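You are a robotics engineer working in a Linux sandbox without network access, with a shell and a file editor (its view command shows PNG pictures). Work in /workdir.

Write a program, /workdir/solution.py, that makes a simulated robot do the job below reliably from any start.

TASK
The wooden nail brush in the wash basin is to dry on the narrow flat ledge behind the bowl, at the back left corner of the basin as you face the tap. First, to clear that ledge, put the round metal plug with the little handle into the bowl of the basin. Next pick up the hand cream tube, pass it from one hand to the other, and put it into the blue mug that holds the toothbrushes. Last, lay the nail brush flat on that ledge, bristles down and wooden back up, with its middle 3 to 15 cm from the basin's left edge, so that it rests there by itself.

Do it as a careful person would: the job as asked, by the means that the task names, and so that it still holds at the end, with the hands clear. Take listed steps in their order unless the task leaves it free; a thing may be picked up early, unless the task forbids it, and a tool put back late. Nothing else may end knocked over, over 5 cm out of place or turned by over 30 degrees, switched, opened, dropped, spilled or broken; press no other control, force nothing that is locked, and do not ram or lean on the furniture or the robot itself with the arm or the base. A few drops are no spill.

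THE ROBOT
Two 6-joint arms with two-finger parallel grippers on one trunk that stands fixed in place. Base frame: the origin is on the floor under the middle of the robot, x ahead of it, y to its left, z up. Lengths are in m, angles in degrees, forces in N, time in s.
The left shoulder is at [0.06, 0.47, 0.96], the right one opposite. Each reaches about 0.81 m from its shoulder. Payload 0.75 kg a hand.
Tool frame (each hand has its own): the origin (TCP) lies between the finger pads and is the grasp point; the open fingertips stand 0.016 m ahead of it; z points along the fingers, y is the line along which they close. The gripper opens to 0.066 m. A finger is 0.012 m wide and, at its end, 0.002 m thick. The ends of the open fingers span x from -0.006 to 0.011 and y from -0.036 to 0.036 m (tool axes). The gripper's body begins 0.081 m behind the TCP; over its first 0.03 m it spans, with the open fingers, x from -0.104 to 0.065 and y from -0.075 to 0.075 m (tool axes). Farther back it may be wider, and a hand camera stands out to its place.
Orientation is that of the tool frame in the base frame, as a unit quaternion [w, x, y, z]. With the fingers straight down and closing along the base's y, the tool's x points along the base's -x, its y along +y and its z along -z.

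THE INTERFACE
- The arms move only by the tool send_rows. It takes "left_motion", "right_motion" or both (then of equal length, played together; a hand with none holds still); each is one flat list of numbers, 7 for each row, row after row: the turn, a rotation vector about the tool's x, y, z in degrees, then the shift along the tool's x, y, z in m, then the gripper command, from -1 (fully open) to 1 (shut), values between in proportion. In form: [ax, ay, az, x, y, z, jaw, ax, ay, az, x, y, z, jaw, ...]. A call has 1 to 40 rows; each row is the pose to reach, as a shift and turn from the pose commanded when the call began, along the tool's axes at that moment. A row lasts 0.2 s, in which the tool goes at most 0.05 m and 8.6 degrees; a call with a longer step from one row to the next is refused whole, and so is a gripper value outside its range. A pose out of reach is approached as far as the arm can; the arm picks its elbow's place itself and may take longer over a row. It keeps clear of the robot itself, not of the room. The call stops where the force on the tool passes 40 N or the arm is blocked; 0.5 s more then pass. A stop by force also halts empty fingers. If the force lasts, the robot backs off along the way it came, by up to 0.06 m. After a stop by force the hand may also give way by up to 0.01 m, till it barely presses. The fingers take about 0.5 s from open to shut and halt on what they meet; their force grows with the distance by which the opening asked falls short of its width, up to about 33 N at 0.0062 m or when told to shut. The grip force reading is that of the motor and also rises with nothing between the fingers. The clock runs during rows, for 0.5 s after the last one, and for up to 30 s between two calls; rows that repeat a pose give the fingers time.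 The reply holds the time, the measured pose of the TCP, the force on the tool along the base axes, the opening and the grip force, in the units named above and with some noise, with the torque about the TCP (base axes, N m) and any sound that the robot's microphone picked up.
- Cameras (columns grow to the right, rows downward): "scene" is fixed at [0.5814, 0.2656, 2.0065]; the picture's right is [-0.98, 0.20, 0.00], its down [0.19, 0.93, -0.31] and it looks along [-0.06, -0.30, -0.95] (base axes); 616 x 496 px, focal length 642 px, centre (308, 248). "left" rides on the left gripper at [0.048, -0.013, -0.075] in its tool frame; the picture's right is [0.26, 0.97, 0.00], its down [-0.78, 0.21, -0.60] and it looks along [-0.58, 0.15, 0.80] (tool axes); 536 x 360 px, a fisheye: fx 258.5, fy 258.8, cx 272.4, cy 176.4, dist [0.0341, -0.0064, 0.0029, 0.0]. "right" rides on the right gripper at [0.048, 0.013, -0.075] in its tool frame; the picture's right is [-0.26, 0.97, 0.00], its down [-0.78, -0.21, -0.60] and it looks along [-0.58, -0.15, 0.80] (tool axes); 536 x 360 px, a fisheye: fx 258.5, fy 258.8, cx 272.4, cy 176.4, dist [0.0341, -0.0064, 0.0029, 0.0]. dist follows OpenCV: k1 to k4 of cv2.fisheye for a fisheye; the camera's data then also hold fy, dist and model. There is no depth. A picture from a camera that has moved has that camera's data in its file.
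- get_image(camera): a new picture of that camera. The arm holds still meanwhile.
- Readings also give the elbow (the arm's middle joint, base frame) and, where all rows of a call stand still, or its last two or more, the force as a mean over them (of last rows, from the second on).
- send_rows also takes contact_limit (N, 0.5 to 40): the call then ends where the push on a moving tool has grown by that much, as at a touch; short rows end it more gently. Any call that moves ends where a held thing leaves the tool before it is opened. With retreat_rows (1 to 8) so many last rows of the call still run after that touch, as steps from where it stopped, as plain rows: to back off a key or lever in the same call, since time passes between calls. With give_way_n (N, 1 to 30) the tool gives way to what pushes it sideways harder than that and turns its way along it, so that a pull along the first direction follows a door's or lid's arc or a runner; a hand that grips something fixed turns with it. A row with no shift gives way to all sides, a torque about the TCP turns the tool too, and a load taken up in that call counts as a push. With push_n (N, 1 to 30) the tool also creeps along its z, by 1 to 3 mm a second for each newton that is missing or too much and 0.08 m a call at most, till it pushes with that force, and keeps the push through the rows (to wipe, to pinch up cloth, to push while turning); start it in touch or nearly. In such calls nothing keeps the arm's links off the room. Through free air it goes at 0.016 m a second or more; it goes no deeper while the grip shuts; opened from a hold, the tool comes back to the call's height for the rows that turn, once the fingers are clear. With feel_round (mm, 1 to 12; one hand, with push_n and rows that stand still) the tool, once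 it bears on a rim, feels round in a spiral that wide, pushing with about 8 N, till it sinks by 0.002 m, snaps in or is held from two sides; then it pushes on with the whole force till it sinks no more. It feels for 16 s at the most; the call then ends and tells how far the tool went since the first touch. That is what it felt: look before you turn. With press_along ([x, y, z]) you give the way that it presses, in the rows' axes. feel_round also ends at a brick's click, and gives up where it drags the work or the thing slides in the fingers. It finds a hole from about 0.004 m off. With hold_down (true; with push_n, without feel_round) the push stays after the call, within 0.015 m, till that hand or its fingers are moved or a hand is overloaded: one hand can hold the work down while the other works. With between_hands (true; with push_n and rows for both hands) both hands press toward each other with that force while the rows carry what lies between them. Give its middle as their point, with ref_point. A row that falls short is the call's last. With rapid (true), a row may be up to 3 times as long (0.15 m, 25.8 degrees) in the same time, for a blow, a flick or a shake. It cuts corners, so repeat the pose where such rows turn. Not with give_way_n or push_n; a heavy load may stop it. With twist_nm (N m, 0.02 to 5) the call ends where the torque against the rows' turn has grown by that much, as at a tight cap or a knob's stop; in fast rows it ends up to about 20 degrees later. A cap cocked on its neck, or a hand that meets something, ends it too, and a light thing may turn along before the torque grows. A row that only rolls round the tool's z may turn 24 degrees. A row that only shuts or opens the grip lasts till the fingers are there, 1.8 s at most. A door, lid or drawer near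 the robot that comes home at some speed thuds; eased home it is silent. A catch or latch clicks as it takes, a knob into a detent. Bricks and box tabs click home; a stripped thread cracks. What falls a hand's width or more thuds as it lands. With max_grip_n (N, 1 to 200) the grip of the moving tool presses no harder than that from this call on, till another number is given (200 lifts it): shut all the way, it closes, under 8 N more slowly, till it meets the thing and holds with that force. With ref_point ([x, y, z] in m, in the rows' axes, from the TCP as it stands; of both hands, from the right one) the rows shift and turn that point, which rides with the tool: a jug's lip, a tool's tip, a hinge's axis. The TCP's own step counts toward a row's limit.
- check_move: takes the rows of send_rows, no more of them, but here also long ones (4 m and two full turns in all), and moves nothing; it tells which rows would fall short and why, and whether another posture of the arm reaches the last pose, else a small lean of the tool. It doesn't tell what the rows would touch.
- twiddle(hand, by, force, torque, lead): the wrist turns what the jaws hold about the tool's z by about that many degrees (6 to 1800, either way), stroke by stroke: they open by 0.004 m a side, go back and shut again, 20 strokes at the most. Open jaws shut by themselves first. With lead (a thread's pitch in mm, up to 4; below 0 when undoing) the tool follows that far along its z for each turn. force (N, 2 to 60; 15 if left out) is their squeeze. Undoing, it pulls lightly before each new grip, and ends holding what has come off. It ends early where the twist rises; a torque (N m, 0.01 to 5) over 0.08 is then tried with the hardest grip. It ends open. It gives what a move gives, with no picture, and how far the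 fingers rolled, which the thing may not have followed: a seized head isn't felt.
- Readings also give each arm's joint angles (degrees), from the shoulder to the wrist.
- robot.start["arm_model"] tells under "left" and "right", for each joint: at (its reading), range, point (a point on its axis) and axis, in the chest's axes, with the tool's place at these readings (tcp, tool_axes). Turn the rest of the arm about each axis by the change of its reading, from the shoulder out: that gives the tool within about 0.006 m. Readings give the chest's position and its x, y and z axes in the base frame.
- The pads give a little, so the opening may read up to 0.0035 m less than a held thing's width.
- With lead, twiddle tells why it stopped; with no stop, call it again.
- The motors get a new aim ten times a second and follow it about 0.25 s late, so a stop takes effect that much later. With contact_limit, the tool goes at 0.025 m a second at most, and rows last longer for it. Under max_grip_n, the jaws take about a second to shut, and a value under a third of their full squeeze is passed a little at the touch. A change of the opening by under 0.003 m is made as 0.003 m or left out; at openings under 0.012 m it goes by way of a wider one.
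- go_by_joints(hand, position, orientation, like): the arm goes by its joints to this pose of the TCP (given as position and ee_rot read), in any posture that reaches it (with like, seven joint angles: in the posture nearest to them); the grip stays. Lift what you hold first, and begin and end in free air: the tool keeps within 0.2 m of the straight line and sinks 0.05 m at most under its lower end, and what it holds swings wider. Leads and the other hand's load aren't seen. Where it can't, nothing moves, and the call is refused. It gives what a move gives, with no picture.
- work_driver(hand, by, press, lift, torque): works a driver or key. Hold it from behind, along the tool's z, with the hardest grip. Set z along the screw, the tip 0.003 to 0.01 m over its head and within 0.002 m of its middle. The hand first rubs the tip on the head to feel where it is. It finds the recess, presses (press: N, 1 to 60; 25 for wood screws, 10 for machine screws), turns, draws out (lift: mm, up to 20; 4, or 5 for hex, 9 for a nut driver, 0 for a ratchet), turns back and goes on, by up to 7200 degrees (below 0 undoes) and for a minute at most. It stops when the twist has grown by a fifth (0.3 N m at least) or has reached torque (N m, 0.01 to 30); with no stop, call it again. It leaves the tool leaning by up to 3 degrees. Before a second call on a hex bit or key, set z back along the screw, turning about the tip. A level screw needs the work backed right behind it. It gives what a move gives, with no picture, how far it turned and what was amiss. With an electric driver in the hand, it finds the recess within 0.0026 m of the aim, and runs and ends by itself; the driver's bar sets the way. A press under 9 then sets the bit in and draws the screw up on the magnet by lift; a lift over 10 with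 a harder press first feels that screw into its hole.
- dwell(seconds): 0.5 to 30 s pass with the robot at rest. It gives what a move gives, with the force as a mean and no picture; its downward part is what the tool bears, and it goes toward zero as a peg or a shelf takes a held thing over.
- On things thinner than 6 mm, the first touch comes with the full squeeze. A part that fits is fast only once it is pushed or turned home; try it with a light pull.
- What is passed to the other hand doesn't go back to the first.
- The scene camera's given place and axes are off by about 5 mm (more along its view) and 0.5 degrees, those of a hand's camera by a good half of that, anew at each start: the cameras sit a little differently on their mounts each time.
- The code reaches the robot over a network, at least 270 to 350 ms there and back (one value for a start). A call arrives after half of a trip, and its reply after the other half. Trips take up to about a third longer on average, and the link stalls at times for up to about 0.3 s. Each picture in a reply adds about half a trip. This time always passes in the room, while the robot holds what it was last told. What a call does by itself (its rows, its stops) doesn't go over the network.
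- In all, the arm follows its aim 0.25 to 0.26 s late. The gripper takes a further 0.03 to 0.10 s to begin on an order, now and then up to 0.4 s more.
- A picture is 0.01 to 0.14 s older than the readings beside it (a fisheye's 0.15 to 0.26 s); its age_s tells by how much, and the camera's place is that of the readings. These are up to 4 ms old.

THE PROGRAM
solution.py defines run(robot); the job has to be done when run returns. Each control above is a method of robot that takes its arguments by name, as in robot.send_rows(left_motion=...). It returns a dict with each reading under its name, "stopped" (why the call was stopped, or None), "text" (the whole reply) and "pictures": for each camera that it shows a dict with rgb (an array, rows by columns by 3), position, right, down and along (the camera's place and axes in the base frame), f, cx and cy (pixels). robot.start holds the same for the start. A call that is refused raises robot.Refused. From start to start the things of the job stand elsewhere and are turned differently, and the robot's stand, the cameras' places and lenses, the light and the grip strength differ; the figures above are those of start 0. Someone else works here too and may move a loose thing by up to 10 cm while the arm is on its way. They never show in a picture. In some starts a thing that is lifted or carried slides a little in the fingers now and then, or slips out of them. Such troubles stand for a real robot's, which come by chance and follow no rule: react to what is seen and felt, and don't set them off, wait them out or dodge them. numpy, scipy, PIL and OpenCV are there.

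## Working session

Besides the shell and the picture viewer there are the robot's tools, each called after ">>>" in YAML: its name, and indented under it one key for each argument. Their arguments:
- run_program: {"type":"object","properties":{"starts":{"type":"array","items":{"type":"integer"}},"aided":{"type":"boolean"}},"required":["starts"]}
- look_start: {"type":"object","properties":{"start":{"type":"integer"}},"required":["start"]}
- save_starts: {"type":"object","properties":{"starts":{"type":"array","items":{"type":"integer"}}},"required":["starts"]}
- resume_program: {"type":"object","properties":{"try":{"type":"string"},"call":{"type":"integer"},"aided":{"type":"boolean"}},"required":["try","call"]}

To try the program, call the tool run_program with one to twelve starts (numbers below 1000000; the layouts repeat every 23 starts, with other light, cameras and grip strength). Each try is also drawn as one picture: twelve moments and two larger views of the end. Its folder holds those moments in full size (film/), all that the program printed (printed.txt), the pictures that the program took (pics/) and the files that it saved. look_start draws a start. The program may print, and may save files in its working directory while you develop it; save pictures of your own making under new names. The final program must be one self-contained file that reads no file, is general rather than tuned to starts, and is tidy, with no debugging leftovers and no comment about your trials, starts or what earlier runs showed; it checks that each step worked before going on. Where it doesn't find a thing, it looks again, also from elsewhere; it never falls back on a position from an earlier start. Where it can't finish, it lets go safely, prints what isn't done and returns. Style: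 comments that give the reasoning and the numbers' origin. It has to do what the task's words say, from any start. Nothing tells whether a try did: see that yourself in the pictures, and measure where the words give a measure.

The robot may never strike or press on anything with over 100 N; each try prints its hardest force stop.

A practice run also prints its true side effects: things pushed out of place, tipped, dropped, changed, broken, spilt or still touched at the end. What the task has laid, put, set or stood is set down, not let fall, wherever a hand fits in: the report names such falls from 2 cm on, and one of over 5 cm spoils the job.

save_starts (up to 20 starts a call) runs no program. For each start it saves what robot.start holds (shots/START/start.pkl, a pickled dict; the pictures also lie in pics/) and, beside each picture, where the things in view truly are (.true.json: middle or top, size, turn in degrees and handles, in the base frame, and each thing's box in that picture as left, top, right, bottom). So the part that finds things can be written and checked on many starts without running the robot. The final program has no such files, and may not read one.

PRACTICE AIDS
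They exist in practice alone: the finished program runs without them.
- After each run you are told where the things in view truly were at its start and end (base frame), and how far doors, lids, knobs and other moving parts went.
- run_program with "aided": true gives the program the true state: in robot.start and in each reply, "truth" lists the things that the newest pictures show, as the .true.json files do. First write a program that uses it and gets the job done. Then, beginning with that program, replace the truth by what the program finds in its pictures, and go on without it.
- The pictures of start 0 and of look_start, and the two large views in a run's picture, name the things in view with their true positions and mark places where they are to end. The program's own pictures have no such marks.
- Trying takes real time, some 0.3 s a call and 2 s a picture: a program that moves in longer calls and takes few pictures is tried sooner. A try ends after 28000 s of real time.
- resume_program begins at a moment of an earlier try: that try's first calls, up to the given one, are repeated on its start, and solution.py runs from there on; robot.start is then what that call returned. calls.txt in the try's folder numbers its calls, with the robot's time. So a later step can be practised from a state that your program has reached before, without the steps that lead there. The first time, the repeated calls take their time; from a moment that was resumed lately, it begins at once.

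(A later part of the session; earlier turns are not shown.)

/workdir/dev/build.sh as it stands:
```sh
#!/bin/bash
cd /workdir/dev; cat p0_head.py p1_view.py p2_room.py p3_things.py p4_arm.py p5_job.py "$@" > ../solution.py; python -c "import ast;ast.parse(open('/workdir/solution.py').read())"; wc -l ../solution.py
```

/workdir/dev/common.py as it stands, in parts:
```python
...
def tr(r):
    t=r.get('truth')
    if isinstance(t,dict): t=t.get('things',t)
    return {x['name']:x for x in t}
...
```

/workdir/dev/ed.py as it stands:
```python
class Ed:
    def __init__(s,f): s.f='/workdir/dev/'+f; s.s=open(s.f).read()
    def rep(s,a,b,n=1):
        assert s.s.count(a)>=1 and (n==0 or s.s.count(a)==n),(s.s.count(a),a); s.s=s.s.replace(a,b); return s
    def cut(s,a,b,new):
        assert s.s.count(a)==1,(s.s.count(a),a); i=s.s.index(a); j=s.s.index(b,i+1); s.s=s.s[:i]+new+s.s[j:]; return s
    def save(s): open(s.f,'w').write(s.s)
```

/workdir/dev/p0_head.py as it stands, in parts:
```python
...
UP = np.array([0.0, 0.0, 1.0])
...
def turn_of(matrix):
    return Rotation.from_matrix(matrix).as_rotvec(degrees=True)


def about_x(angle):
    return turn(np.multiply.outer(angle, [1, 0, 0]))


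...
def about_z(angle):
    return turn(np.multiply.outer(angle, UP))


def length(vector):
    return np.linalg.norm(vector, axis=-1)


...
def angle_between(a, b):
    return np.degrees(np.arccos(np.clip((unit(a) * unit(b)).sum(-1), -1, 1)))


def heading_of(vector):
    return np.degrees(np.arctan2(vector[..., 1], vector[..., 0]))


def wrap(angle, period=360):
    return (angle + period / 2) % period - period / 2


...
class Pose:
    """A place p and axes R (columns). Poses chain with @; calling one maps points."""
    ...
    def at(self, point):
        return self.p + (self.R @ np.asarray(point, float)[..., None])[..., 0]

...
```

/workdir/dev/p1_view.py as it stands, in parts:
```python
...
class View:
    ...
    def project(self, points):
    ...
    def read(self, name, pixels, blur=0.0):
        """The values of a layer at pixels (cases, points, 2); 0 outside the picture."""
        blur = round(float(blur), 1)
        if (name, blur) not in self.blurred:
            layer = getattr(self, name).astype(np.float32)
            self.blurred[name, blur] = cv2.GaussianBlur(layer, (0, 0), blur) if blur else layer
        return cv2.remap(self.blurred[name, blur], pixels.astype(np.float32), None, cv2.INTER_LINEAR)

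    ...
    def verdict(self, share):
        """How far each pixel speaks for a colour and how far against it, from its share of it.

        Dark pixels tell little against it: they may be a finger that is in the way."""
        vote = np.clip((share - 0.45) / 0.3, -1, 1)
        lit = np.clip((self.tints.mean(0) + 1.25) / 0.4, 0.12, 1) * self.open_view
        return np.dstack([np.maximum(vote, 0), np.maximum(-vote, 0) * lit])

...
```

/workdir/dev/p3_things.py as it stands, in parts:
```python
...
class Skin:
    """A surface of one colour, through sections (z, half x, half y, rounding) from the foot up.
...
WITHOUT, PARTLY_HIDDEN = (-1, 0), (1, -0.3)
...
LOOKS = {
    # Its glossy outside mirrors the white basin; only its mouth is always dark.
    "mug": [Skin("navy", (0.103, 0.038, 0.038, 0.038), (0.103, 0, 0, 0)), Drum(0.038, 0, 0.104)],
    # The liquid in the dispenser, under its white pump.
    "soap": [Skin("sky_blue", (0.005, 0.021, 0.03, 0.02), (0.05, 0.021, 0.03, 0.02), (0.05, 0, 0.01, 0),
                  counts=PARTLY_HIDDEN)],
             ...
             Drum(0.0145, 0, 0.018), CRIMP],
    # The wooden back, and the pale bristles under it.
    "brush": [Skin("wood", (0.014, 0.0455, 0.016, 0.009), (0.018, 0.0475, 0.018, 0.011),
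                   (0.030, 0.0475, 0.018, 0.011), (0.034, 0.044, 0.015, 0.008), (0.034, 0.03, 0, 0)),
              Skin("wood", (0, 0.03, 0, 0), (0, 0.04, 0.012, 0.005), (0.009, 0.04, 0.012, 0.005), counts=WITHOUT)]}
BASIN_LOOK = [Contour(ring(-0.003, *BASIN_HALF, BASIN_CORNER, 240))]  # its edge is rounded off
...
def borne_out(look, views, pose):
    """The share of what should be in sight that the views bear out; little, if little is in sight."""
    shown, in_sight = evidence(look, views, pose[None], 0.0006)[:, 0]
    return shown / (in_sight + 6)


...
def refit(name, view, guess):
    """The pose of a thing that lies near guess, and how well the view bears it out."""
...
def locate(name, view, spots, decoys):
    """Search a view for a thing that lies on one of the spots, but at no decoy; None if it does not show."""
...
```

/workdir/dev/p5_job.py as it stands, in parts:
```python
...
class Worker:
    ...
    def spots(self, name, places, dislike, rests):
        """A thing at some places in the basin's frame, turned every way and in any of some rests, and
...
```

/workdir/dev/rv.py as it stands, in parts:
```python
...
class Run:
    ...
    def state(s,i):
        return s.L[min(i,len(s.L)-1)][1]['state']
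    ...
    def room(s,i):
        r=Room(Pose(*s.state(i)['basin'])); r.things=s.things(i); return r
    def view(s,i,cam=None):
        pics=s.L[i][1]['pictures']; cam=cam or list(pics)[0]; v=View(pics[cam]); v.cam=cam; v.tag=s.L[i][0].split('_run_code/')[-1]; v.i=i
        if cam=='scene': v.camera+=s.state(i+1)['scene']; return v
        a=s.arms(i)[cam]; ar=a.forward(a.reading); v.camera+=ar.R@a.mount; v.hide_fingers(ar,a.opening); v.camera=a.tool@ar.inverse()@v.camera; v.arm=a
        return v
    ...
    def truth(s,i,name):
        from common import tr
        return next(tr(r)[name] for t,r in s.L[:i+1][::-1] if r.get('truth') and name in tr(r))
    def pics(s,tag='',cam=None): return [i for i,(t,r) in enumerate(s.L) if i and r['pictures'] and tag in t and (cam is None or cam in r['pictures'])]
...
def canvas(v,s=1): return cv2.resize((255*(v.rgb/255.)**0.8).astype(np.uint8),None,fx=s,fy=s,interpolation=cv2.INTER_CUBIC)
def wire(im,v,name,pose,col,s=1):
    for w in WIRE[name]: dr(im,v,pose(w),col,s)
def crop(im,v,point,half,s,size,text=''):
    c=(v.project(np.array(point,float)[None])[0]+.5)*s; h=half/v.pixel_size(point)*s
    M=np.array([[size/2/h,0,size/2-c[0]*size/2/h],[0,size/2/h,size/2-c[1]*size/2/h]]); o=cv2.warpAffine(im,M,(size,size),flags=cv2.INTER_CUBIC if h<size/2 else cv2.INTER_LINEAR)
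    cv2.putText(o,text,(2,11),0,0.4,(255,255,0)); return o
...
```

View /tmp/a.png

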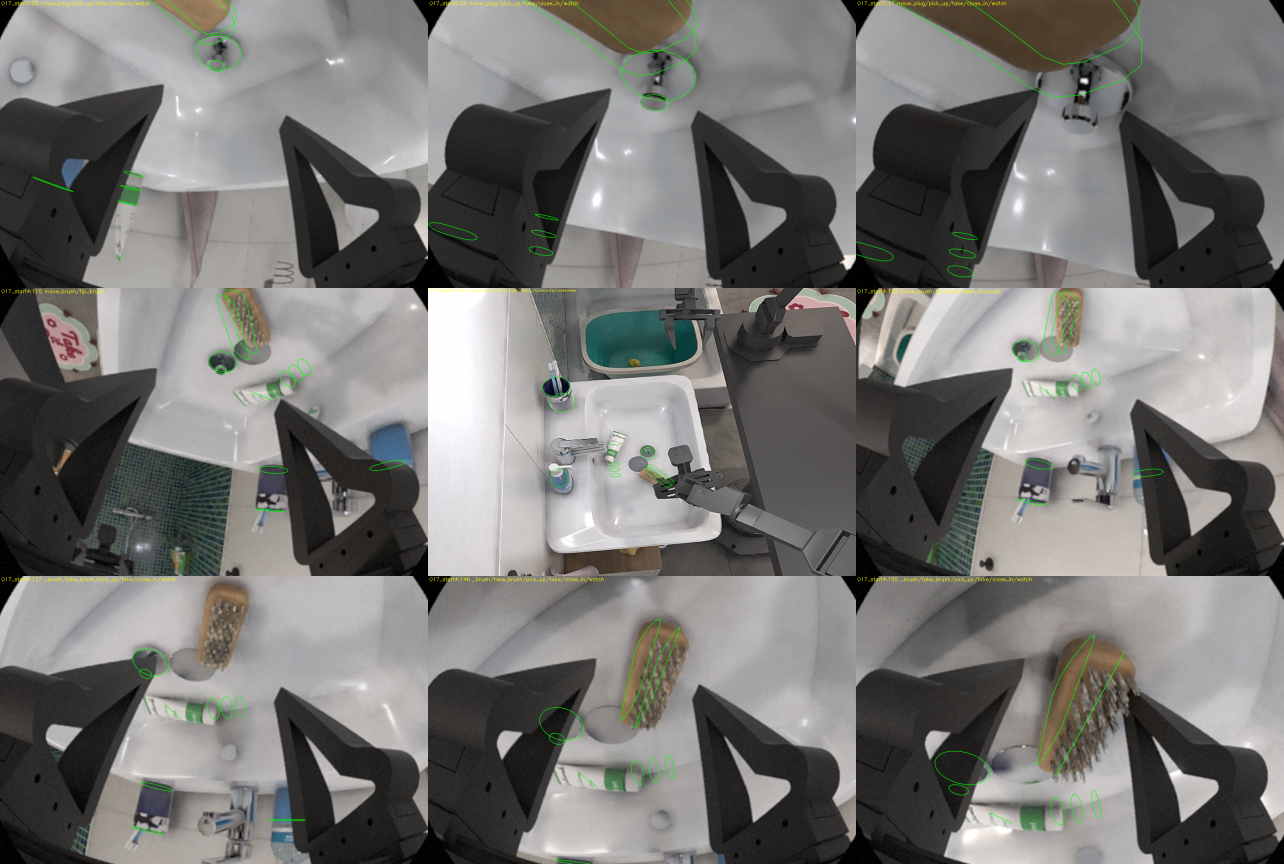

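```bash
cd /workdir/dev; cat p1_view.py; sed -n 1,130p p0_head.py
```

```text
# ---------------------------------------------------------------- pictures

# Sections through a finger: tool z, lowest and highest x, inner and outer face from the pad's plane.
FINGER_SECTIONS = np.array([[0.019, -0.001, 0.007, 0, 0.002], [-0.002, -0.005, 0.013, 0.001, 0.010],
                            [-0.025, -0.015, 0.013, 0.005, 0.027], [-0.038, -0.022, 0.021, 0.006, 0.042],
                            [-0.052, -0.023, 0.022, 0.007, 0.034], [-0.075, -0.022, 0.004, 0.011, 0.040]])

# The outline of the two open fingertips as the left camera sees them (tool frame; the right
# camera sees the mirror image): along the top edge, across the tip, back along the pad.
TIP_OUTLINES = np.array([
    [[0.0118, -0.0468, -0.0037], [0.0068, -0.0348, 0.0219], [-0.0020, -0.0338, 0.0180], [-0.0046, -0.0338, -0.0180]],
    [[0.0118, 0.0452, -0.0016], [0.0079, 0.0342, 0.0190], [-0.0002, 0.0322, 0.0151], [-0.0065, 0.0322, -0.0138]]])


class View:
    """One picture, with the camera that took it."""

    def __init__(self, picture):
        self.picture = picture
        self.rgb = np.ascontiguousarray(picture["rgb"])
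        axes = np.column_stack([picture["right"], picture["down"], picture["along"]])
        self.camera = Pose(picture["position"], Rotation.from_matrix(axes).as_matrix())
        self.focal = np.array([picture["f"], picture.get("fy", picture["f"])])
        self.centre = np.array([picture["cx"], picture["cy"]])
        self.fisheye = np.array(picture["dist"]) if picture.get("model") == "fisheye" else None
        self.open_view = np.ones(self.rgb.shape[:2], np.float32)
        self.blurred = {}

    def bend(self, angle):
        square = angle * angle
        k = self.fisheye.tolist()
        return angle * (1 + square * (k[0] + square * (k[1] + square * (k[2] + square * k[3]))))

    def project(self, points):
        x, y, z = np.moveaxis((points - self.camera.p) @ self.camera.R, -1, 0).astype(np.float32)
        if self.fisheye is None:
            scale = 1 / np.maximum(z, 1e-3)
        else:
            radius = np.hypot(x, y) + 1e-9
            scale = self.bend(np.arctan2(radius, z)) / radius
        return np.stack([x * scale, y * scale], -1) * self.focal + self.centre

    def rays(self, pixels):
        flat = (np.asarray(pixels, float) - self.centre) / self.focal
        if self.fisheye is not None:
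            angle = bent = length(flat)[..., None] + 1e-9
            for _ in range(8):
                angle = angle * bent / self.bend(angle)
            flat = flat * np.tan(np.minimum(angle, 1.5)) / bent
        return unit(np.concatenate([flat, np.ones_like(flat[..., :1])], -1)) @ self.camera.R.T

    def pixel_size(self, point):
        return length(point - self.camera.p) / self.focal[0]

    def read(self, name, pixels, blur=0.0):
        """The values of a layer at pixels (cases, points, 2); 0 outside the picture."""
        blur = round(float(blur), 1)
        if (name, blur) not in self.blurred:
            layer = getattr(self, name).astype(np.float32)
            self.blurred[name, blur] = cv2.GaussianBlur(layer, (0, 0), blur) if blur else layer
        return cv2.remap(self.blurred[name, blur], pixels.astype(np.float32), None, cv2.INTER_LINEAR)

    @cached_property
    def light(self):
        """Log brightness, so that a contrast is the same number in any light."""
        return np.log(self.rgb.mean(2, dtype=np.float32) + 12)

    @cached_property
    def grain(self):
        """The way that edges run, as a vector at twice their angle: about 1 long on any clear edge."""
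        # Taking off a wider blur drops the soft edges of shadows.
        down, right = np.gradient(cv2.GaussianBlur(self.light, (0, 0), 0.8) - cv2.GaussianBlur(self.light, (0, 0), 4))
        # Weighed against its neighbourhood, a faint edge counts as much as a strong one; 0.01 is noise.
        scale = 1.5 * cv2.GaussianBlur(down ** 2 + right ** 2, (0, 0), 2) + 0.01 ** 2
        return np.dstack([down ** 2 - right ** 2, -2 * down * right]) * (self.open_view / scale)[..., None]

    @cached_property
    def tints(self):
        """Log red, green and blue, less those of the picture's white (the basin and the tiles)."""
        logs = np.log(self.rgb.astype(np.float32) + 12)
        white = (self.light > np.percentile(self.light, 60)) & (self.rgb.max(2) < 250)
        return np.moveaxis(logs - np.median(logs[white], 0), -1, 0)

    def verdict(self, share):
        """How far each pixel speaks for a colour and how far against it, from its share of it.

        Dark pixels tell little against it: they may be a finger that is in the way."""
        vote = np.clip((share - 0.45) / 0.3, -1, 1)
        lit = np.clip((self.tints.mean(0) + 1.25) / 0.4, 0.12, 1) * self.open_view
        return np.dstack([np.maximum(vote, 0), np.maximum(-vote, 0) * lit])

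    # The divisors are the things' usual differences between the tints.
    @cached_property
    def green(self):
        red, green, blue = self.tints
        return self.verdict(np.minimum((green - red) / 0.42, (green - blue) / 0.36))

    @cached_property
    def greenness(self):
        red, green, blue = self.tints
        return cv2.GaussianBlur(np.minimum(green - red, green - blue), (0, 0), 0.8)

    @cached_property
    def pale_green(self):
        return self.verdict(self.greenness / 0.13)

    @cached_property
    def greenish(self):
        """Even a trace of green, as from a stripe of a pixel or two."""
        return np.clip((self.greenness - 0.04) / 0.1, 0, 1)

    @cached_property
    def wood(self):
        red, green, blue = self.tints
        return self.verdict(np.minimum((red - green) / 0.2, (green - blue) / 0.28))

    @cached_property
    def sky_blue(self):
        red, green, blue = self.tints
        return self.verdict(np.min([(green - red) / 0.22, (blue - green) / 0.2, (green + 1.5) / 0.6], 0))

    @cached_property
    def navy(self):
        red, green, blue = self.tints
        return self.verdict(np.minimum((blue - np.maximum(red, green)) / 0.24, -green / 1.5))

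    def hide(self, slices):
        """Mask out a body, given as slices through it, each by some points round its edge."""
        pixels = self.project(slices).round().astype(np.int32)
        hidden = np.zeros(self.rgb.shape[:2], np.uint8)
        for slab in zip(pixels, pixels[1:]):
            cv2.fillConvexPoly(hidden, cv2.convexHull(np.vstack(slab)), 1)
        self.open_view = self.open_view * (1 - cv2.dilate(hidden, np.ones((7, 7), np.uint8)))

    def hide_fingers(self, tool, opening):
        """Mask out the hand's own fingers and the black corners of the fisheye."""
        rows, columns = np.indices(self.open_view.shape)
        self.open_view[np.hypot(columns - self.centre[0], rows - self.centre[1]) > 1.07 * self.focal[0]] = 0
        z = np.linspace(*FINGER_SECTIONS[[0, -1], 0], 13)
        low, high, *faces = (np.interp(-z, -FINGER_SECTIONS[:, 0], column) for column in FINGER_SECTIONS.T[1:])
        for side in (-1, 1):
            self.hide(tool(np.stack([np.c_[x, side * (opening / 2 + y), z] for x in (low, high) for y in faces], 1)))

    def past(self, slices):
        """This view with one more body masked out."""
        view = View(self.picture)
        view.camera, view.open_view = self.camera, self.open_view
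        view.hide(slices)
        return view

    def mount_shift(self, tool, side):
        """How far a hand camera sits off its given place (tool axes), from the open fingertips.

        Also gives the share of their outline that stood out, from 0 to 1."""
        along = np.linspace(0.08, 0.92, 8)[:, None, None, None]
        outline = TIP_OUTLINES * [1, side, 1]
        points, ahead = (tool((outline[:, :-1] + share * np.diff(outline, axis=1)).reshape(-1, 3))
                         for share in (along, along + 0.02))
        outward = unit(self.project(ahead) - self.project(points))[:, ::-1] * [1, -1] * side
        outward *= np.tile(np.repeat([1, -1], 3), 8)[:, None]
        shift = np.zeros(3)
        for reach, spread in ((4.0, 0.003), (1.5, 0.001)):
            def contrast(shifts):
                pixels = self.project(points - (shifts @ tool.R.T)[:, None])
                outside, inside = (self.read("light", pixels + step * outward, reach / 2) for step in (reach, -reach))
                return np.tanh((outside - inside) / 0.7).mean(1)

            shift, value = search(contrast, shift, [spread] * 3, rounds=12)
        return shift, value

    def lines(self):
        """The straight edges in view: the normal of the plane through each and the camera, and its
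        length in pixels."""
        grey = cv2.GaussianBlur(self.light, (0, 0), 0.9)
        grey = np.clip((grey - np.percentile(grey, 99)) * 170 + 250, 0, 255).astype(np.uint8)
        found = cv2.createLineSegmentDetector(cv2.LSD_REFINE_ADV, 0.8, 0.6, 1.0).detect(grey)[0]
        if found is None:
            return np.zeros((0, 3)), np.zeros(0)
        ends = found.reshape(-1, 2, 2)
        size = length(ends[:, 1] - ends[:, 0])
        along = ends[:, :1] + np.linspace(0, 1, 7)[None, :, None] * (ends[:, 1:] - ends[:, :1])
        keep = (size > 12) & (self.read("open_view", along).mean(1) > 0.8)
        rays = self.rays(ends[keep])
        return unit(np.cross(rays[:, 0], rays[:, 1])), size[keep]
import itertools
from contextlib import contextmanager
from functools import cache, cached_property

import cv2
import numpy as np
from scipy.spatial.transform import Rotation


class Trouble(Exception):
    """A step did not go as it should."""


@contextmanager
def reported(doing):
    """Print any trouble, and go on after the block."""
    try:
        yield
    except Trouble as trouble:
        print(f"Trouble in {doing}: {trouble}.")


# ---------------------------------------------------------------- geometry
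# Lengths are in m and angles in degrees. Nearly everything takes whole arrays of cases at once.

UP = np.array([0.0, 0.0, 1.0])


def turn(vector):
    """Rotation matrices for rotation vectors."""
    matrices = Rotation.from_rotvec(np.array(vector, float).reshape(-1, 3), degrees=True).as_matrix()
    return matrices.reshape(np.shape(vector) + (3,))


def turn_of(matrix):
    return Rotation.from_matrix(matrix).as_rotvec(degrees=True)


def about_x(angle):
    return turn(np.multiply.outer(angle, [1, 0, 0]))


def about_y(angle):
    return turn(np.multiply.outer(angle, [0, 1, 0]))


def about_z(angle):
    return turn(np.multiply.outer(angle, UP))


def length(vector):
    return np.linalg.norm(vector, axis=-1)


def unit(vector):
    return vector / (length(vector)[..., None] + 1e-12)


def angle_between(a, b):
    return np.degrees(np.arccos(np.clip((unit(a) * unit(b)).sum(-1), -1, 1)))


def heading_of(vector):
    return np.degrees(np.arctan2(vector[..., 1], vector[..., 0]))


def wrap(angle, period=360):
    return (angle + period / 2) % period - period / 2


def shortfall(value, wanted):
    return np.maximum(wanted - value, 0)


def grid(*ranges):
    """All combinations of the ranges, as one column for each."""
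    return np.array(list(itertools.product(*ranges)), float).T


class Pose:
    """A place p and axes R (columns). Poses chain with @; calling one maps points."""

    def __init__(self, p=(0, 0, 0), R=np.eye(3)):
        cases = np.broadcast_shapes(np.shape(p)[:-1], np.shape(R)[:-2])
        self.p = np.broadcast_to(p, cases + (3,)).astype(float)
        self.R = np.broadcast_to(R, cases + (3, 3)).astype(float)
        self.x, self.y, self.z = np.moveaxis(self.R, -1, 0)

    def __matmul__(self, other):
        return Pose(self.at(other.p), self.R @ other.R)

    def __add__(self, shift):
        return Pose(self.p + shift, self.R)

    def __getitem__(self, index):
        return Pose(self.p[index], self.R[index])

    def __call__(self, points):
        return np.asarray(points, float) @ np.swapaxes(self.R, -1, -2) + self.p[..., None, :]

    def at(self, point):
        return self.p + (self.R @ np.asarray(point, float)[..., None])[..., 0]

    def inverse(self):
        back = Pose(R=np.swapaxes(self.R, -1, -2))
        return back + back.at(-self.p)

    def line_to(self, goal, shares):
        swing = turn_of(goal.R @ self.R.T)
        return Pose(self.p + np.outer(shares, goal.p - self.p), turn(np.outer(shares, swing)) @ self.R)


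def search(score, start, spread, rounds=18, crowd=150):
    """Maximise score (rows of numbers -> values) by drawing ever closer round the best fifth."""
    random = np.random.default_rng(0)
    mean, cover = np.array(start, float), np.diag(np.square(np.array(spread, float)))
    best, best_value = mean, score(mean[None])[0]
    floor = cover * 1e-6
    for _ in range(rounds):
        rows = mean + random.standard_normal((crowd, len(mean))) @ np.linalg.cholesky(cover + floor).T
        values = score(rows)
        order = np.argsort(-values)[:crowd // 5]
        if values[order[0]] > best_value:
            best, best_value = rows[order[0]], values[order[0]]
        weights = np.log(len(order) + 1) - np.log(np.arange(1, len(order) + 1))
        weights /= weights.sum()
        steps = rows[order] - mean
        cover = 0.3 * cover + 0.7 * (steps.T * weights) @ steps
        mean = mean + weights @ steps
    return best, best_value
```

```bash
cd /workdir/dev; export OMP_NUM_THREADS=1 OPENBLAS_NUM_THREADS=1; cat > t36.py <<'E'
from rv import *
from common import tr
ims=[]
for run,idx in (('017_start4',(130,118,123,127,146,92,96,102)),('015_start15',None)):
    R=Run(run)
    if idx is None:
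        idx=[i for i in R.pics('') if 'nail brush' in tr(R.L[i][1]) and tr(R.L[i][1])['nail brush']['tilt']>150]; print(idx,[R.L[i][0][-30:] for i in idx]); idx=idx[:2]+idx[-2:]
    for i in idx:
        v=R.view(i); t=R.truth(i,'nail brush'); c=np.array(t['centre'])
        red,green,blue=v.tints; share=np.minimum((red-green)/.2,(green-blue)/.28)
        hp=v.light-cv2.GaussianBlur(v.light,(0,0),2)
        w=np.dstack([np.clip(share,0,1)]*3)
        ims.append(np.hstack([crop(canvas(v),v,c,.065,1,210,f'{i} {v.cam}'),crop((w*255).astype(np.uint8),v,c,.065,1,210)]))
print(t)
sheet(ims,3,'/tmp/a.png')
E
python t36.py
```

```text
[86, 89, 92, 95, 98, 101, 104, 107, 110, 113] ['recover/seek/lookouts/overview', 'sh/pick_up/take/close_in/watch', 'recover/seek/lookouts/overview', 'sh/pick_up/take/close_in/watch', 'recover/seek/lookouts/overview', 'sh/pick_up/take/close_in/watch', 'recover/seek/lookouts/overview', 'sh/pick_up/take/close_in/watch', 'recover/seek/lookouts/overview', 'sh/pick_up/take/close_in/watch']
{'name': 'nail brush', 'centre': [0.494, 0.013, 0.723], 'size': [0.095, 0.036, 0.034], 'yaw': -1.0, 'tilt': 180, 'foot_top_z': [0.706, 0.74]}
```

View /tmp/a.png

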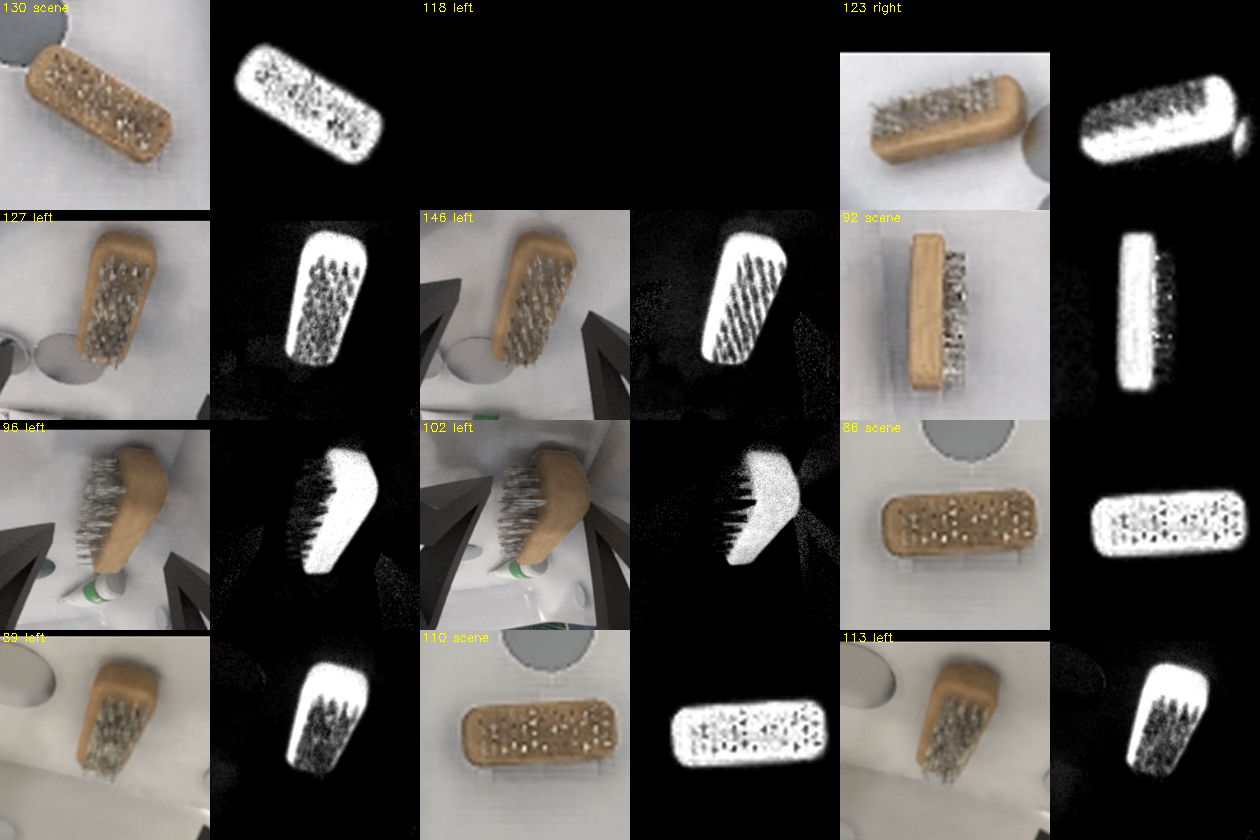

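```bash
cd /workdir/dev; export OMP_NUM_THREADS=1 OPENBLAS_NUM_THREADS=1; cat > t36.py <<'E'
from rv import *
from common import tr
ims=[]
for run,idx in (('017_start4',(130,123,127,146,150,92,102,3)),('015_start15',(86,89)),('016_start1',(72,78)),('017_start3',(67,73)),('015_start20',(75,))):
    R=Run(run)
    for i in idx:
        i=min(R.pics(),key=lambda k:abs(k-i))
        v=R.view(i); t=R.truth(i,'nail brush'); c=np.array(t['centre'])
        hp=np.abs(cv2.GaussianBlur(v.light,(0,0),.6)-cv2.GaussianBlur(v.light,(0,0),2.5))
        sp=cv2.medianBlur(np.minimum(hp*1000,255).astype(np.uint8),9)/1000.
        w=np.dstack([np.clip(sp/.06,0,1)]*3); print(run,i,np.median(sp).round(4),end='; ')
        ims.append(np.hstack([crop(canvas(v),v,c,.065,1,200,f'{i} {v.cam}'),crop((w*255).astype(np.uint8),v,c,.065,1,200)]))
sheet(ims,3,'/tmp/a.png')
E
python t36.py
```

```text
017_start4 130 0.007; 017_start4 123 0.013; 017_start4 127 0.014; 017_start4 146 0.013; 017_start4 150 0.015; 017_start4 92 0.007; 017_start4 102 0.016; 017_start4 3 0.014; 015_start15 86 0.005; 015_start15 89 0.007; 016_start1 72 0.021; 016_start1 78 0.02; 017_start3 67 0.014; 017_start3 73 0.014; 015_start20 75 0.008; 
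```

View /tmp/a.png

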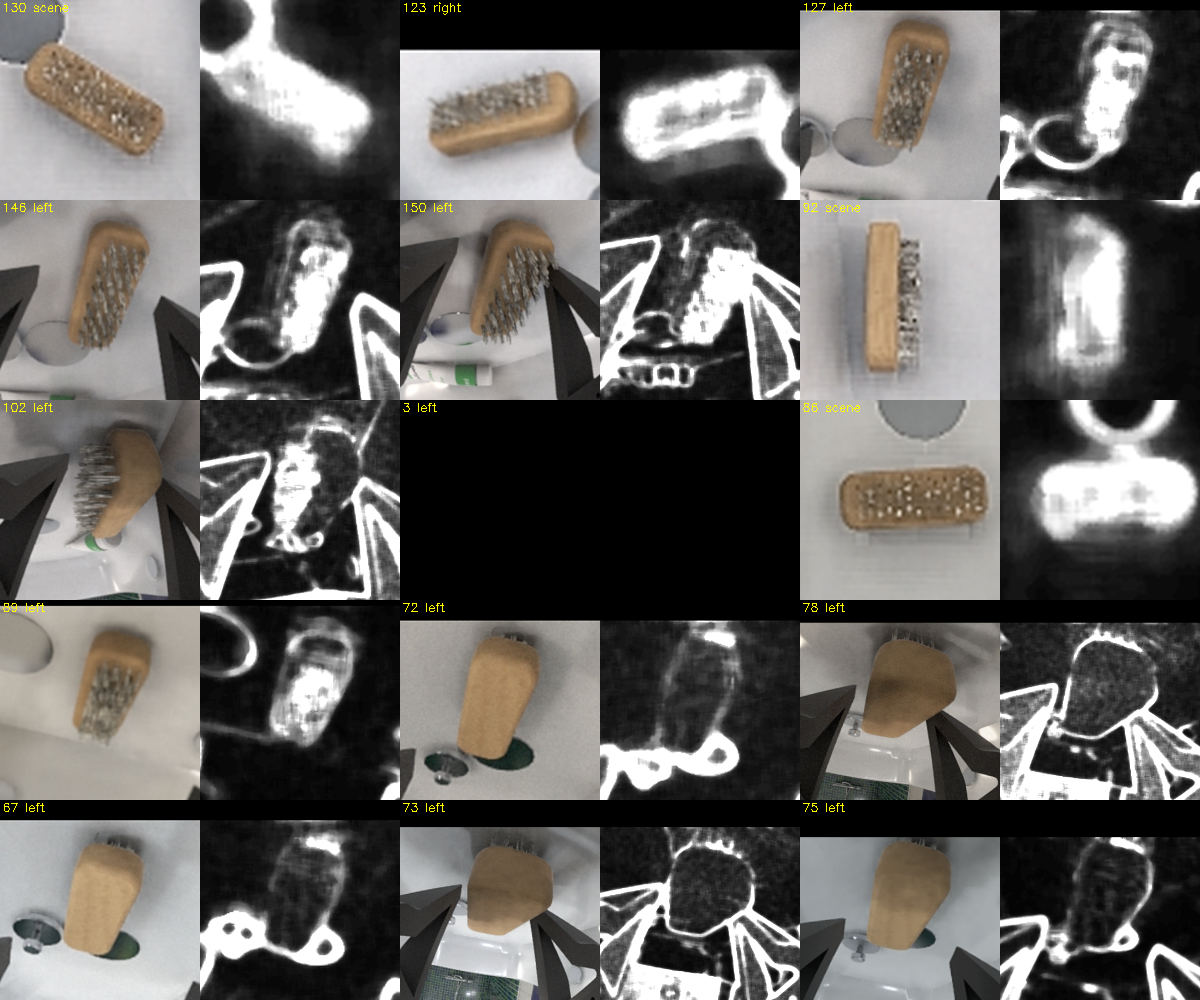

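```bash
cd /workdir/dev; export OMP_NUM_THREADS=1 OPENBLAS_NUM_THREADS=1; cat > t36.py <<'E'
from rv import *
from common import tr
ims=[]
for run,idx in (('017_start4',(130,123,127,146,150,92,102,14)),('015_start15',(86,89)),('016_start1',(72,78)),('017_start3',(67,)),('016_start2',(98,)),('015_start20',(75,))):
    R=Run(run)
    for i in idx:
        i=min(R.pics(),key=lambda k:abs(k-i))
        v=R.view(i); t=R.truth(i,'nail brush'); c=np.array(t['centre'])
        sp=np.sqrt(np.maximum(cv2.cornerMinEigenVal(cv2.GaussianBlur(v.light,(0,0),.6),5),0))
        w=np.dstack([np.clip(sp/.04,0,1)]*3); print(run,i,np.median(sp).round(4),end='; ')
        ims.append(np.hstack([crop(canvas(v),v,c,.065,1,150,f'{i} {v.cam}'),crop((w*255).astype(np.uint8),v,c,.065,1,150)]))
sheet(ims,4,'/tmp/a.png')
E
python t36.py
```

```text
017_start4 130 0.0088; 017_start4 123 0.0121; 017_start4 127 0.0116; 017_start4 146 0.0118; 017_start4 150 0.0152; 017_start4 92 0.0088; 017_start4 102 0.0179; 017_start4 14 0.0089; 015_start15 86 0.0061; 015_start15 89 0.0059; 016_start1 72 0.0188; 016_start1 78 0.0221; 017_start3 67 0.0144; 016_start2 97 0.0151; 015_start20 75 0.009; 
```

View /tmp/a.png

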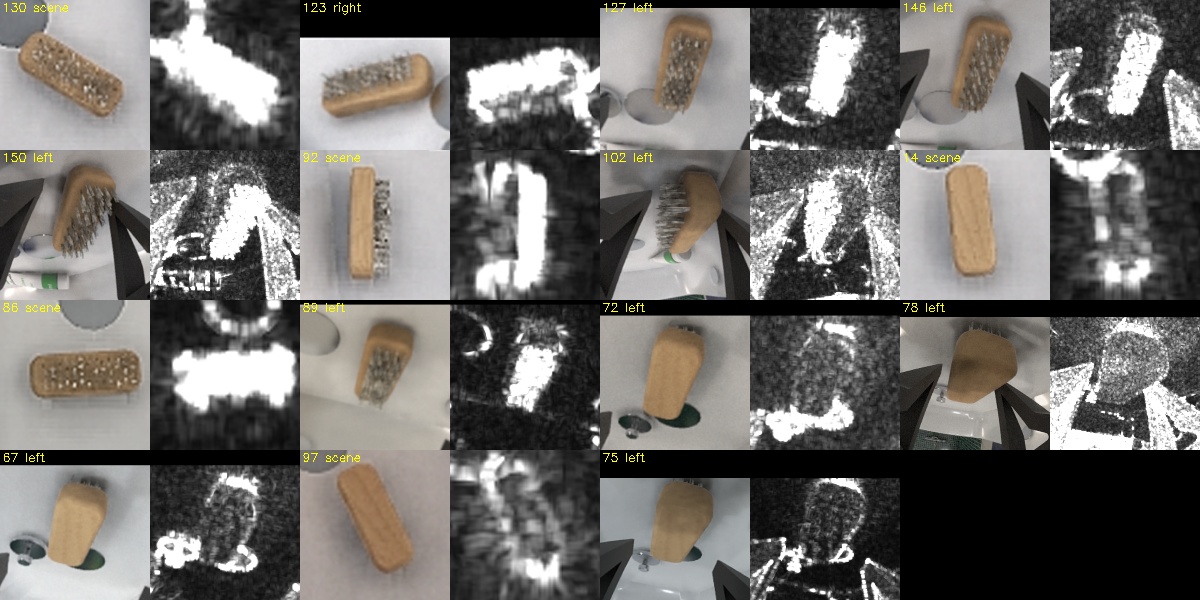

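```bash
cd /workdir/dev; export OMP_NUM_THREADS=1 OPENBLAS_NUM_THREADS=1; python - <<'E'
from ed import Ed
Ed('p1_view.py').rep('''    def hide(self, slices):''','''    @cached_property
    def speckled(self):
        """Fine contrast that runs every way, as that of bristles does. The picture's median is its noise."""
        contrast = np.sqrt(np.abs(cv2.cornerMinEigenVal(cv2.GaussianBlur(self.light, (0, 0), 0.6), 5)))
        return self.verdict(contrast * self.open_view / (0.025 + 3 * np.median(contrast)))

    def hide(self, slices):''').save()
Ed('p3_things.py').rep('''    # The wooden back, and the pale bristles under it.''','''    # The smooth wooden back, and the pale bristles under it. Seen end on, they let the wood show through.''').rep('''              Skin("wood", (0, 0.03, 0, 0), (0, 0.04, 0.012, 0.005), (0.009, 0.04, 0.012, 0.005), counts=WITHOUT)]}''','''              Skin("speckled", (0.034, 0.036, 0.008, 0.005), (0.034, 0.03, 0, 0), counts=WITHOUT),
              Skin("wood", (0, 0.04, 0.012, 0.005), (0.009, 0.04, 0.012, 0.005), counts=WITHOUT),
              Skin("speckled", (0.003, 0.03, 0, 0), (0.003, 0.039, 0.012, 0.005))]}''').save()
E
cat > t37.py <<'E'
from rv import *
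from common import tr
import sys
def cls(t): return 90*round(angle_between(t.z,UP)/90)
for run in sys.argv[1:]:
    R=Run(run); out=[]
    for i in R.pics():
        T=tr(R.L[i][1]).get('nail brush')
        if not T or any(x['load']=='brush' for x in R.state(i)['arms'].values()): continue
        tag=R.L[i][0]
        if not('brush' in tag or 'lookouts' in tag): continue
        v=R.view(i); room=R.room(i); c=np.array(T['centre'])
        if v.cam!='scene' and (length(c-v.camera.p)>.5 or v.read('open_view',v.project(c[None])[None])[0,0]<.5): continue
        sp=room.spots('brush'); t=locate('brush',v,sp,[])
        if t is None: out.append(f'{i}{v.cam[0]}:{T["tilt"]:.0f}>None'); continue
        e=(t.at(.017*UP)-c)*1000; out.append(f'{i}{v.cam[0]}:{T["tilt"]:.0f}>{angle_between(t.z,UP):.0f} s{borne_out(LOOKS["brush"],[v],t):.2f} e{length(e):.0f} y{wrap(heading_of(t.x)-T["yaw"],180):.0f}')
    print(run,' | '.join(out),flush=True)
E
(python t37.py 017_start4 016_start1 > /tmp/o1 &  python t37.py 015_start15 016_start2 017_start3 > /tmp/o2; wait); cat /tmp/o1 /tmp/o2
```

```text
017_start4 14s:0>1 s0.74 e4 y-0 | 19l:0>0 s0.83 e2 y0 | 33l:0>0 s0.83 e2 y1 | 35s:0>1 s0.75 e4 y-0 | 71s:0>1 s0.74 e4 y-0 | 80l:0>1 s0.87 e3 y0 | 82l:0>2 s0.90 e4 y1 | 84l:0>1 s0.90 e4 y1 | 86l:0>0 s0.93 e4 y0 | 92s:90>105 s0.78 e3 y-1 | 94l:90>95 s0.79 e5 y-2 | 96l:90>92 s0.78 e3 y-1 | 98l:90>145 s0.84 e40 y-6 | 100l:90>153 s0.84 e50 y-8 | 102l:90>153 s0.92 e57 y-9 | 104l:90>153 s0.94 e51 y-9 | 115l:180>174 s0.67 e3 y-1 | 116s:180>171 s0.74 e12 y-31 | 120l:180>175 s0.79 e4 y0 | 123r:180>178 s0.75 e7 y-3 | 127l:180>170 s0.80 e7 y1 | 130s:180>176 s0.78 e5 y-1 | 135l:180>167 s0.74 e4 y0 | 138r:180>177 s0.77 e7 y1 | 142l:180>170 s0.79 e6 y-1 | 144l:180>168 s0.77 e7 y1 | 146l:180>169 s0.75 e10 y-3 |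 148l:180>169 s0.76 e9 y-3 | 150l:180>179 s0.76 e7 y1
016_start1 72l:0>0 s0.86 e3 y-1 | 74l:0>1 s0.88 e4 y1 | 76l:0>1 s0.89 e4 y2 | 78l:0>1 s0.91 e3 y2 | 88l:0>1 s0.86 e2 y-0
015_start15 74l:0>1 s0.88 e5 y2 | 76l:0>1 s0.90 e5 y1 | 78l:0>0 s0.90 e5 y1 | 80l:0>1 s0.96 e5 y1 | 86s:180>171 s0.83 e10 y0 | 89l:180>179 s0.79 e6 y-0 | 92s:180>171 s0.83 e10 y0 | 95l:180>179 s0.80 e7 y-0 | 98s:180>171 s0.83 e10 y0 | 101l:180>179 s0.82 e10 y1 | 104s:180>171 s0.83 e10 y0 | 107l:180>178 s0.79 e7 y0 | 110s:180>171 s0.83 e10 y0 | 113l:180>175 s0.79 e10 y-2
016_start2 85l:0>0 s0.87 e1 y1 | 87l:0>2 s0.90 e4 y1 | 89l:0>2 s0.90 e3 y1 | 91l:0>159 s1.12 e58 y-45 | 97s:0>1 s0.73 e5 y0 | 99l:0>1 s0.87 e2 y1 | 101l:0>2 s0.90 e3 y0 | 103l:0>0 s0.89 e1 y2 | 105l:0>163 s1.11 e57 y-40 | 116l:0>0 s0.86 e3 y-0
017_start3 67l:0>0 s0.88 e5 y0 | 69l:0>1 s0.89 e4 y1 | 71l:0>2 s0.91 e6 y0 | 73l:0>1 s0.95 e4 y-0 | 83l:0>1 s0.87 e2 y-0
```

```bash
cd /workdir/dev; export OMP_NUM_THREADS=1 OPENBLAS_NUM_THREADS=1; cat > t38.py <<'E'
from rv import *
from common import tr
ims=[]
def go(look,show=False):
  LOOKS['brush']=look; out=[]
  for run,idx in (('017_start4',(94,98,102,104,115,127,142,146,150)),('015_start15',(89,101,113))):
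    R=RR.setdefault(run,None) or Run(run); RR[run]=R
    for i in idx:
        v=VV.get((run,i)) or R.view(i); VV[run,i]=v; T=R.truth(i,'nail brush'); c=np.array(T['centre'])
        best=None
        for s in ((1,-1) if T['tilt']<120 else (1,)):
            g=Pose(c,about_z(T['yaw'])@about_x(s*T['tilt']))@Pose(-.017*UP); t,sh=refit('brush',v,g)
            if best is None or sh>best[1]: best=t,sh,g
        t,sh,g=best; loc=about_z(T['yaw']).T; e=loc@(t.at(.017*UP)-c)*1000; r=loc@turn_of(t.R@g.R.T)
        out.append(f'{i}:s{sh:.2f} e{e.round().astype(int)} r{r.round().astype(int)}')
        if show: im=canvas(v,2); wire(im,v,'brush',t,(0,255,0),2); ims.append(crop(im,v,c,.065,2,200,str(i)))
  print(' '.join(out))
RR={};VV={}
L=LOOKS['brush']
go(L,True)
go(L[:3]+[Skin("speckled", (0.003, 0.03, 0, 0), (0.003, 0.039, 0.012, 0.005),counts=(.5,-1))])
go(L[:3]+[Skin("speckled", (0.002, 0.03, 0, 0), (0.002, 0.04, 0.014, 0.005))])
sheet(ims,6,'/tmp/a.png')
E
python t38.py
```

```text
94:s0.77 e[-1  1 -1] r[-6 -1 -1] 98:s0.80 e[-2  2 -2] r[-4 -2 -3] 102:s0.80 e[-1  2 -2] r[-6  0 -3] 104:s0.78 e[-3  1 -1] r[-6  0 -1] 115:s0.67 e[ 1  1 -3] r[-6  0 -1] 127:s0.79 e[ 0  4 -5] r[-2 -9  1] 142:s0.77 e[-1  4 -4] r[ 1 -9 -1] 146:s0.72 e[-1  5 -4] r[  1 -10  -2] 150:s0.74 e[ 0  6 -3] r[ 5 -1  0] 89:s0.78 e[ 3  4 -3] r[1 0 0] 101:s0.80 e[ 3  5 -2] r[0 1 1] 113:s0.77 e[ 3  4 -2] r[ 0 -1  1]
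94:s0.83 e[-1  1 -2] r[2 1 0] 98:s0.85 e[-2  1 -1] r[ 2 -1 -1] 102:s0.85 e[-3  1 -1] r[1 1 0] 104:s0.83 e[-5  0  0] r[1 1 0] 115:s0.59 e[ 2  1 -4] r[-3  2 -1] 127:s0.76 e[ 1  3 -5] r[-2  1  1] 142:s0.72 e[ 1  4 -4] r[-2 -1  2] 146:s0.69 e[ 1  4 -4] r[-1  0  1] 150:s0.72 e[ 2  7 -4] r[-2  0 -2] 89:s0.75 e[ 3  4 -2] r[0 3 0] 101:s0.76 e[ 2  5 -1] r[-1  4  1] 113:s0.74 e[ 4  4 -1] r[0 2 1]
94:s0.76 e[ 1  3 -3] r[-4 -1 -1] 98:s0.81 e[ 0  4 -4] r[-3 -3 -2] 102:s0.78 e[ 0  3 -2] r[-5 -2 -2] 104:s0.78 e[-1  2 -1] r[-9 -1 -1] 115:s0.61 e[ 2  1 -5] r[-5  1  0] 127:s0.78 e[ 2  4 -9] r[-2 -5  0] 142:s0.76 e[ 2  4 -8] r[-1 -6 -1] 146:s0.72 e[ 2  5 -9] r[-1 -6 -1] 150:s0.73 e[ 2  7 -6] r[ 0 -3 -3] 89:s0.76 e[ 6  4 -5] r[0 0 0] 101:s0.78 e[ 6  4 -6] r[-1  0  0] 113:s0.76 e[ 6  4 -4] r[1 0 0]
```

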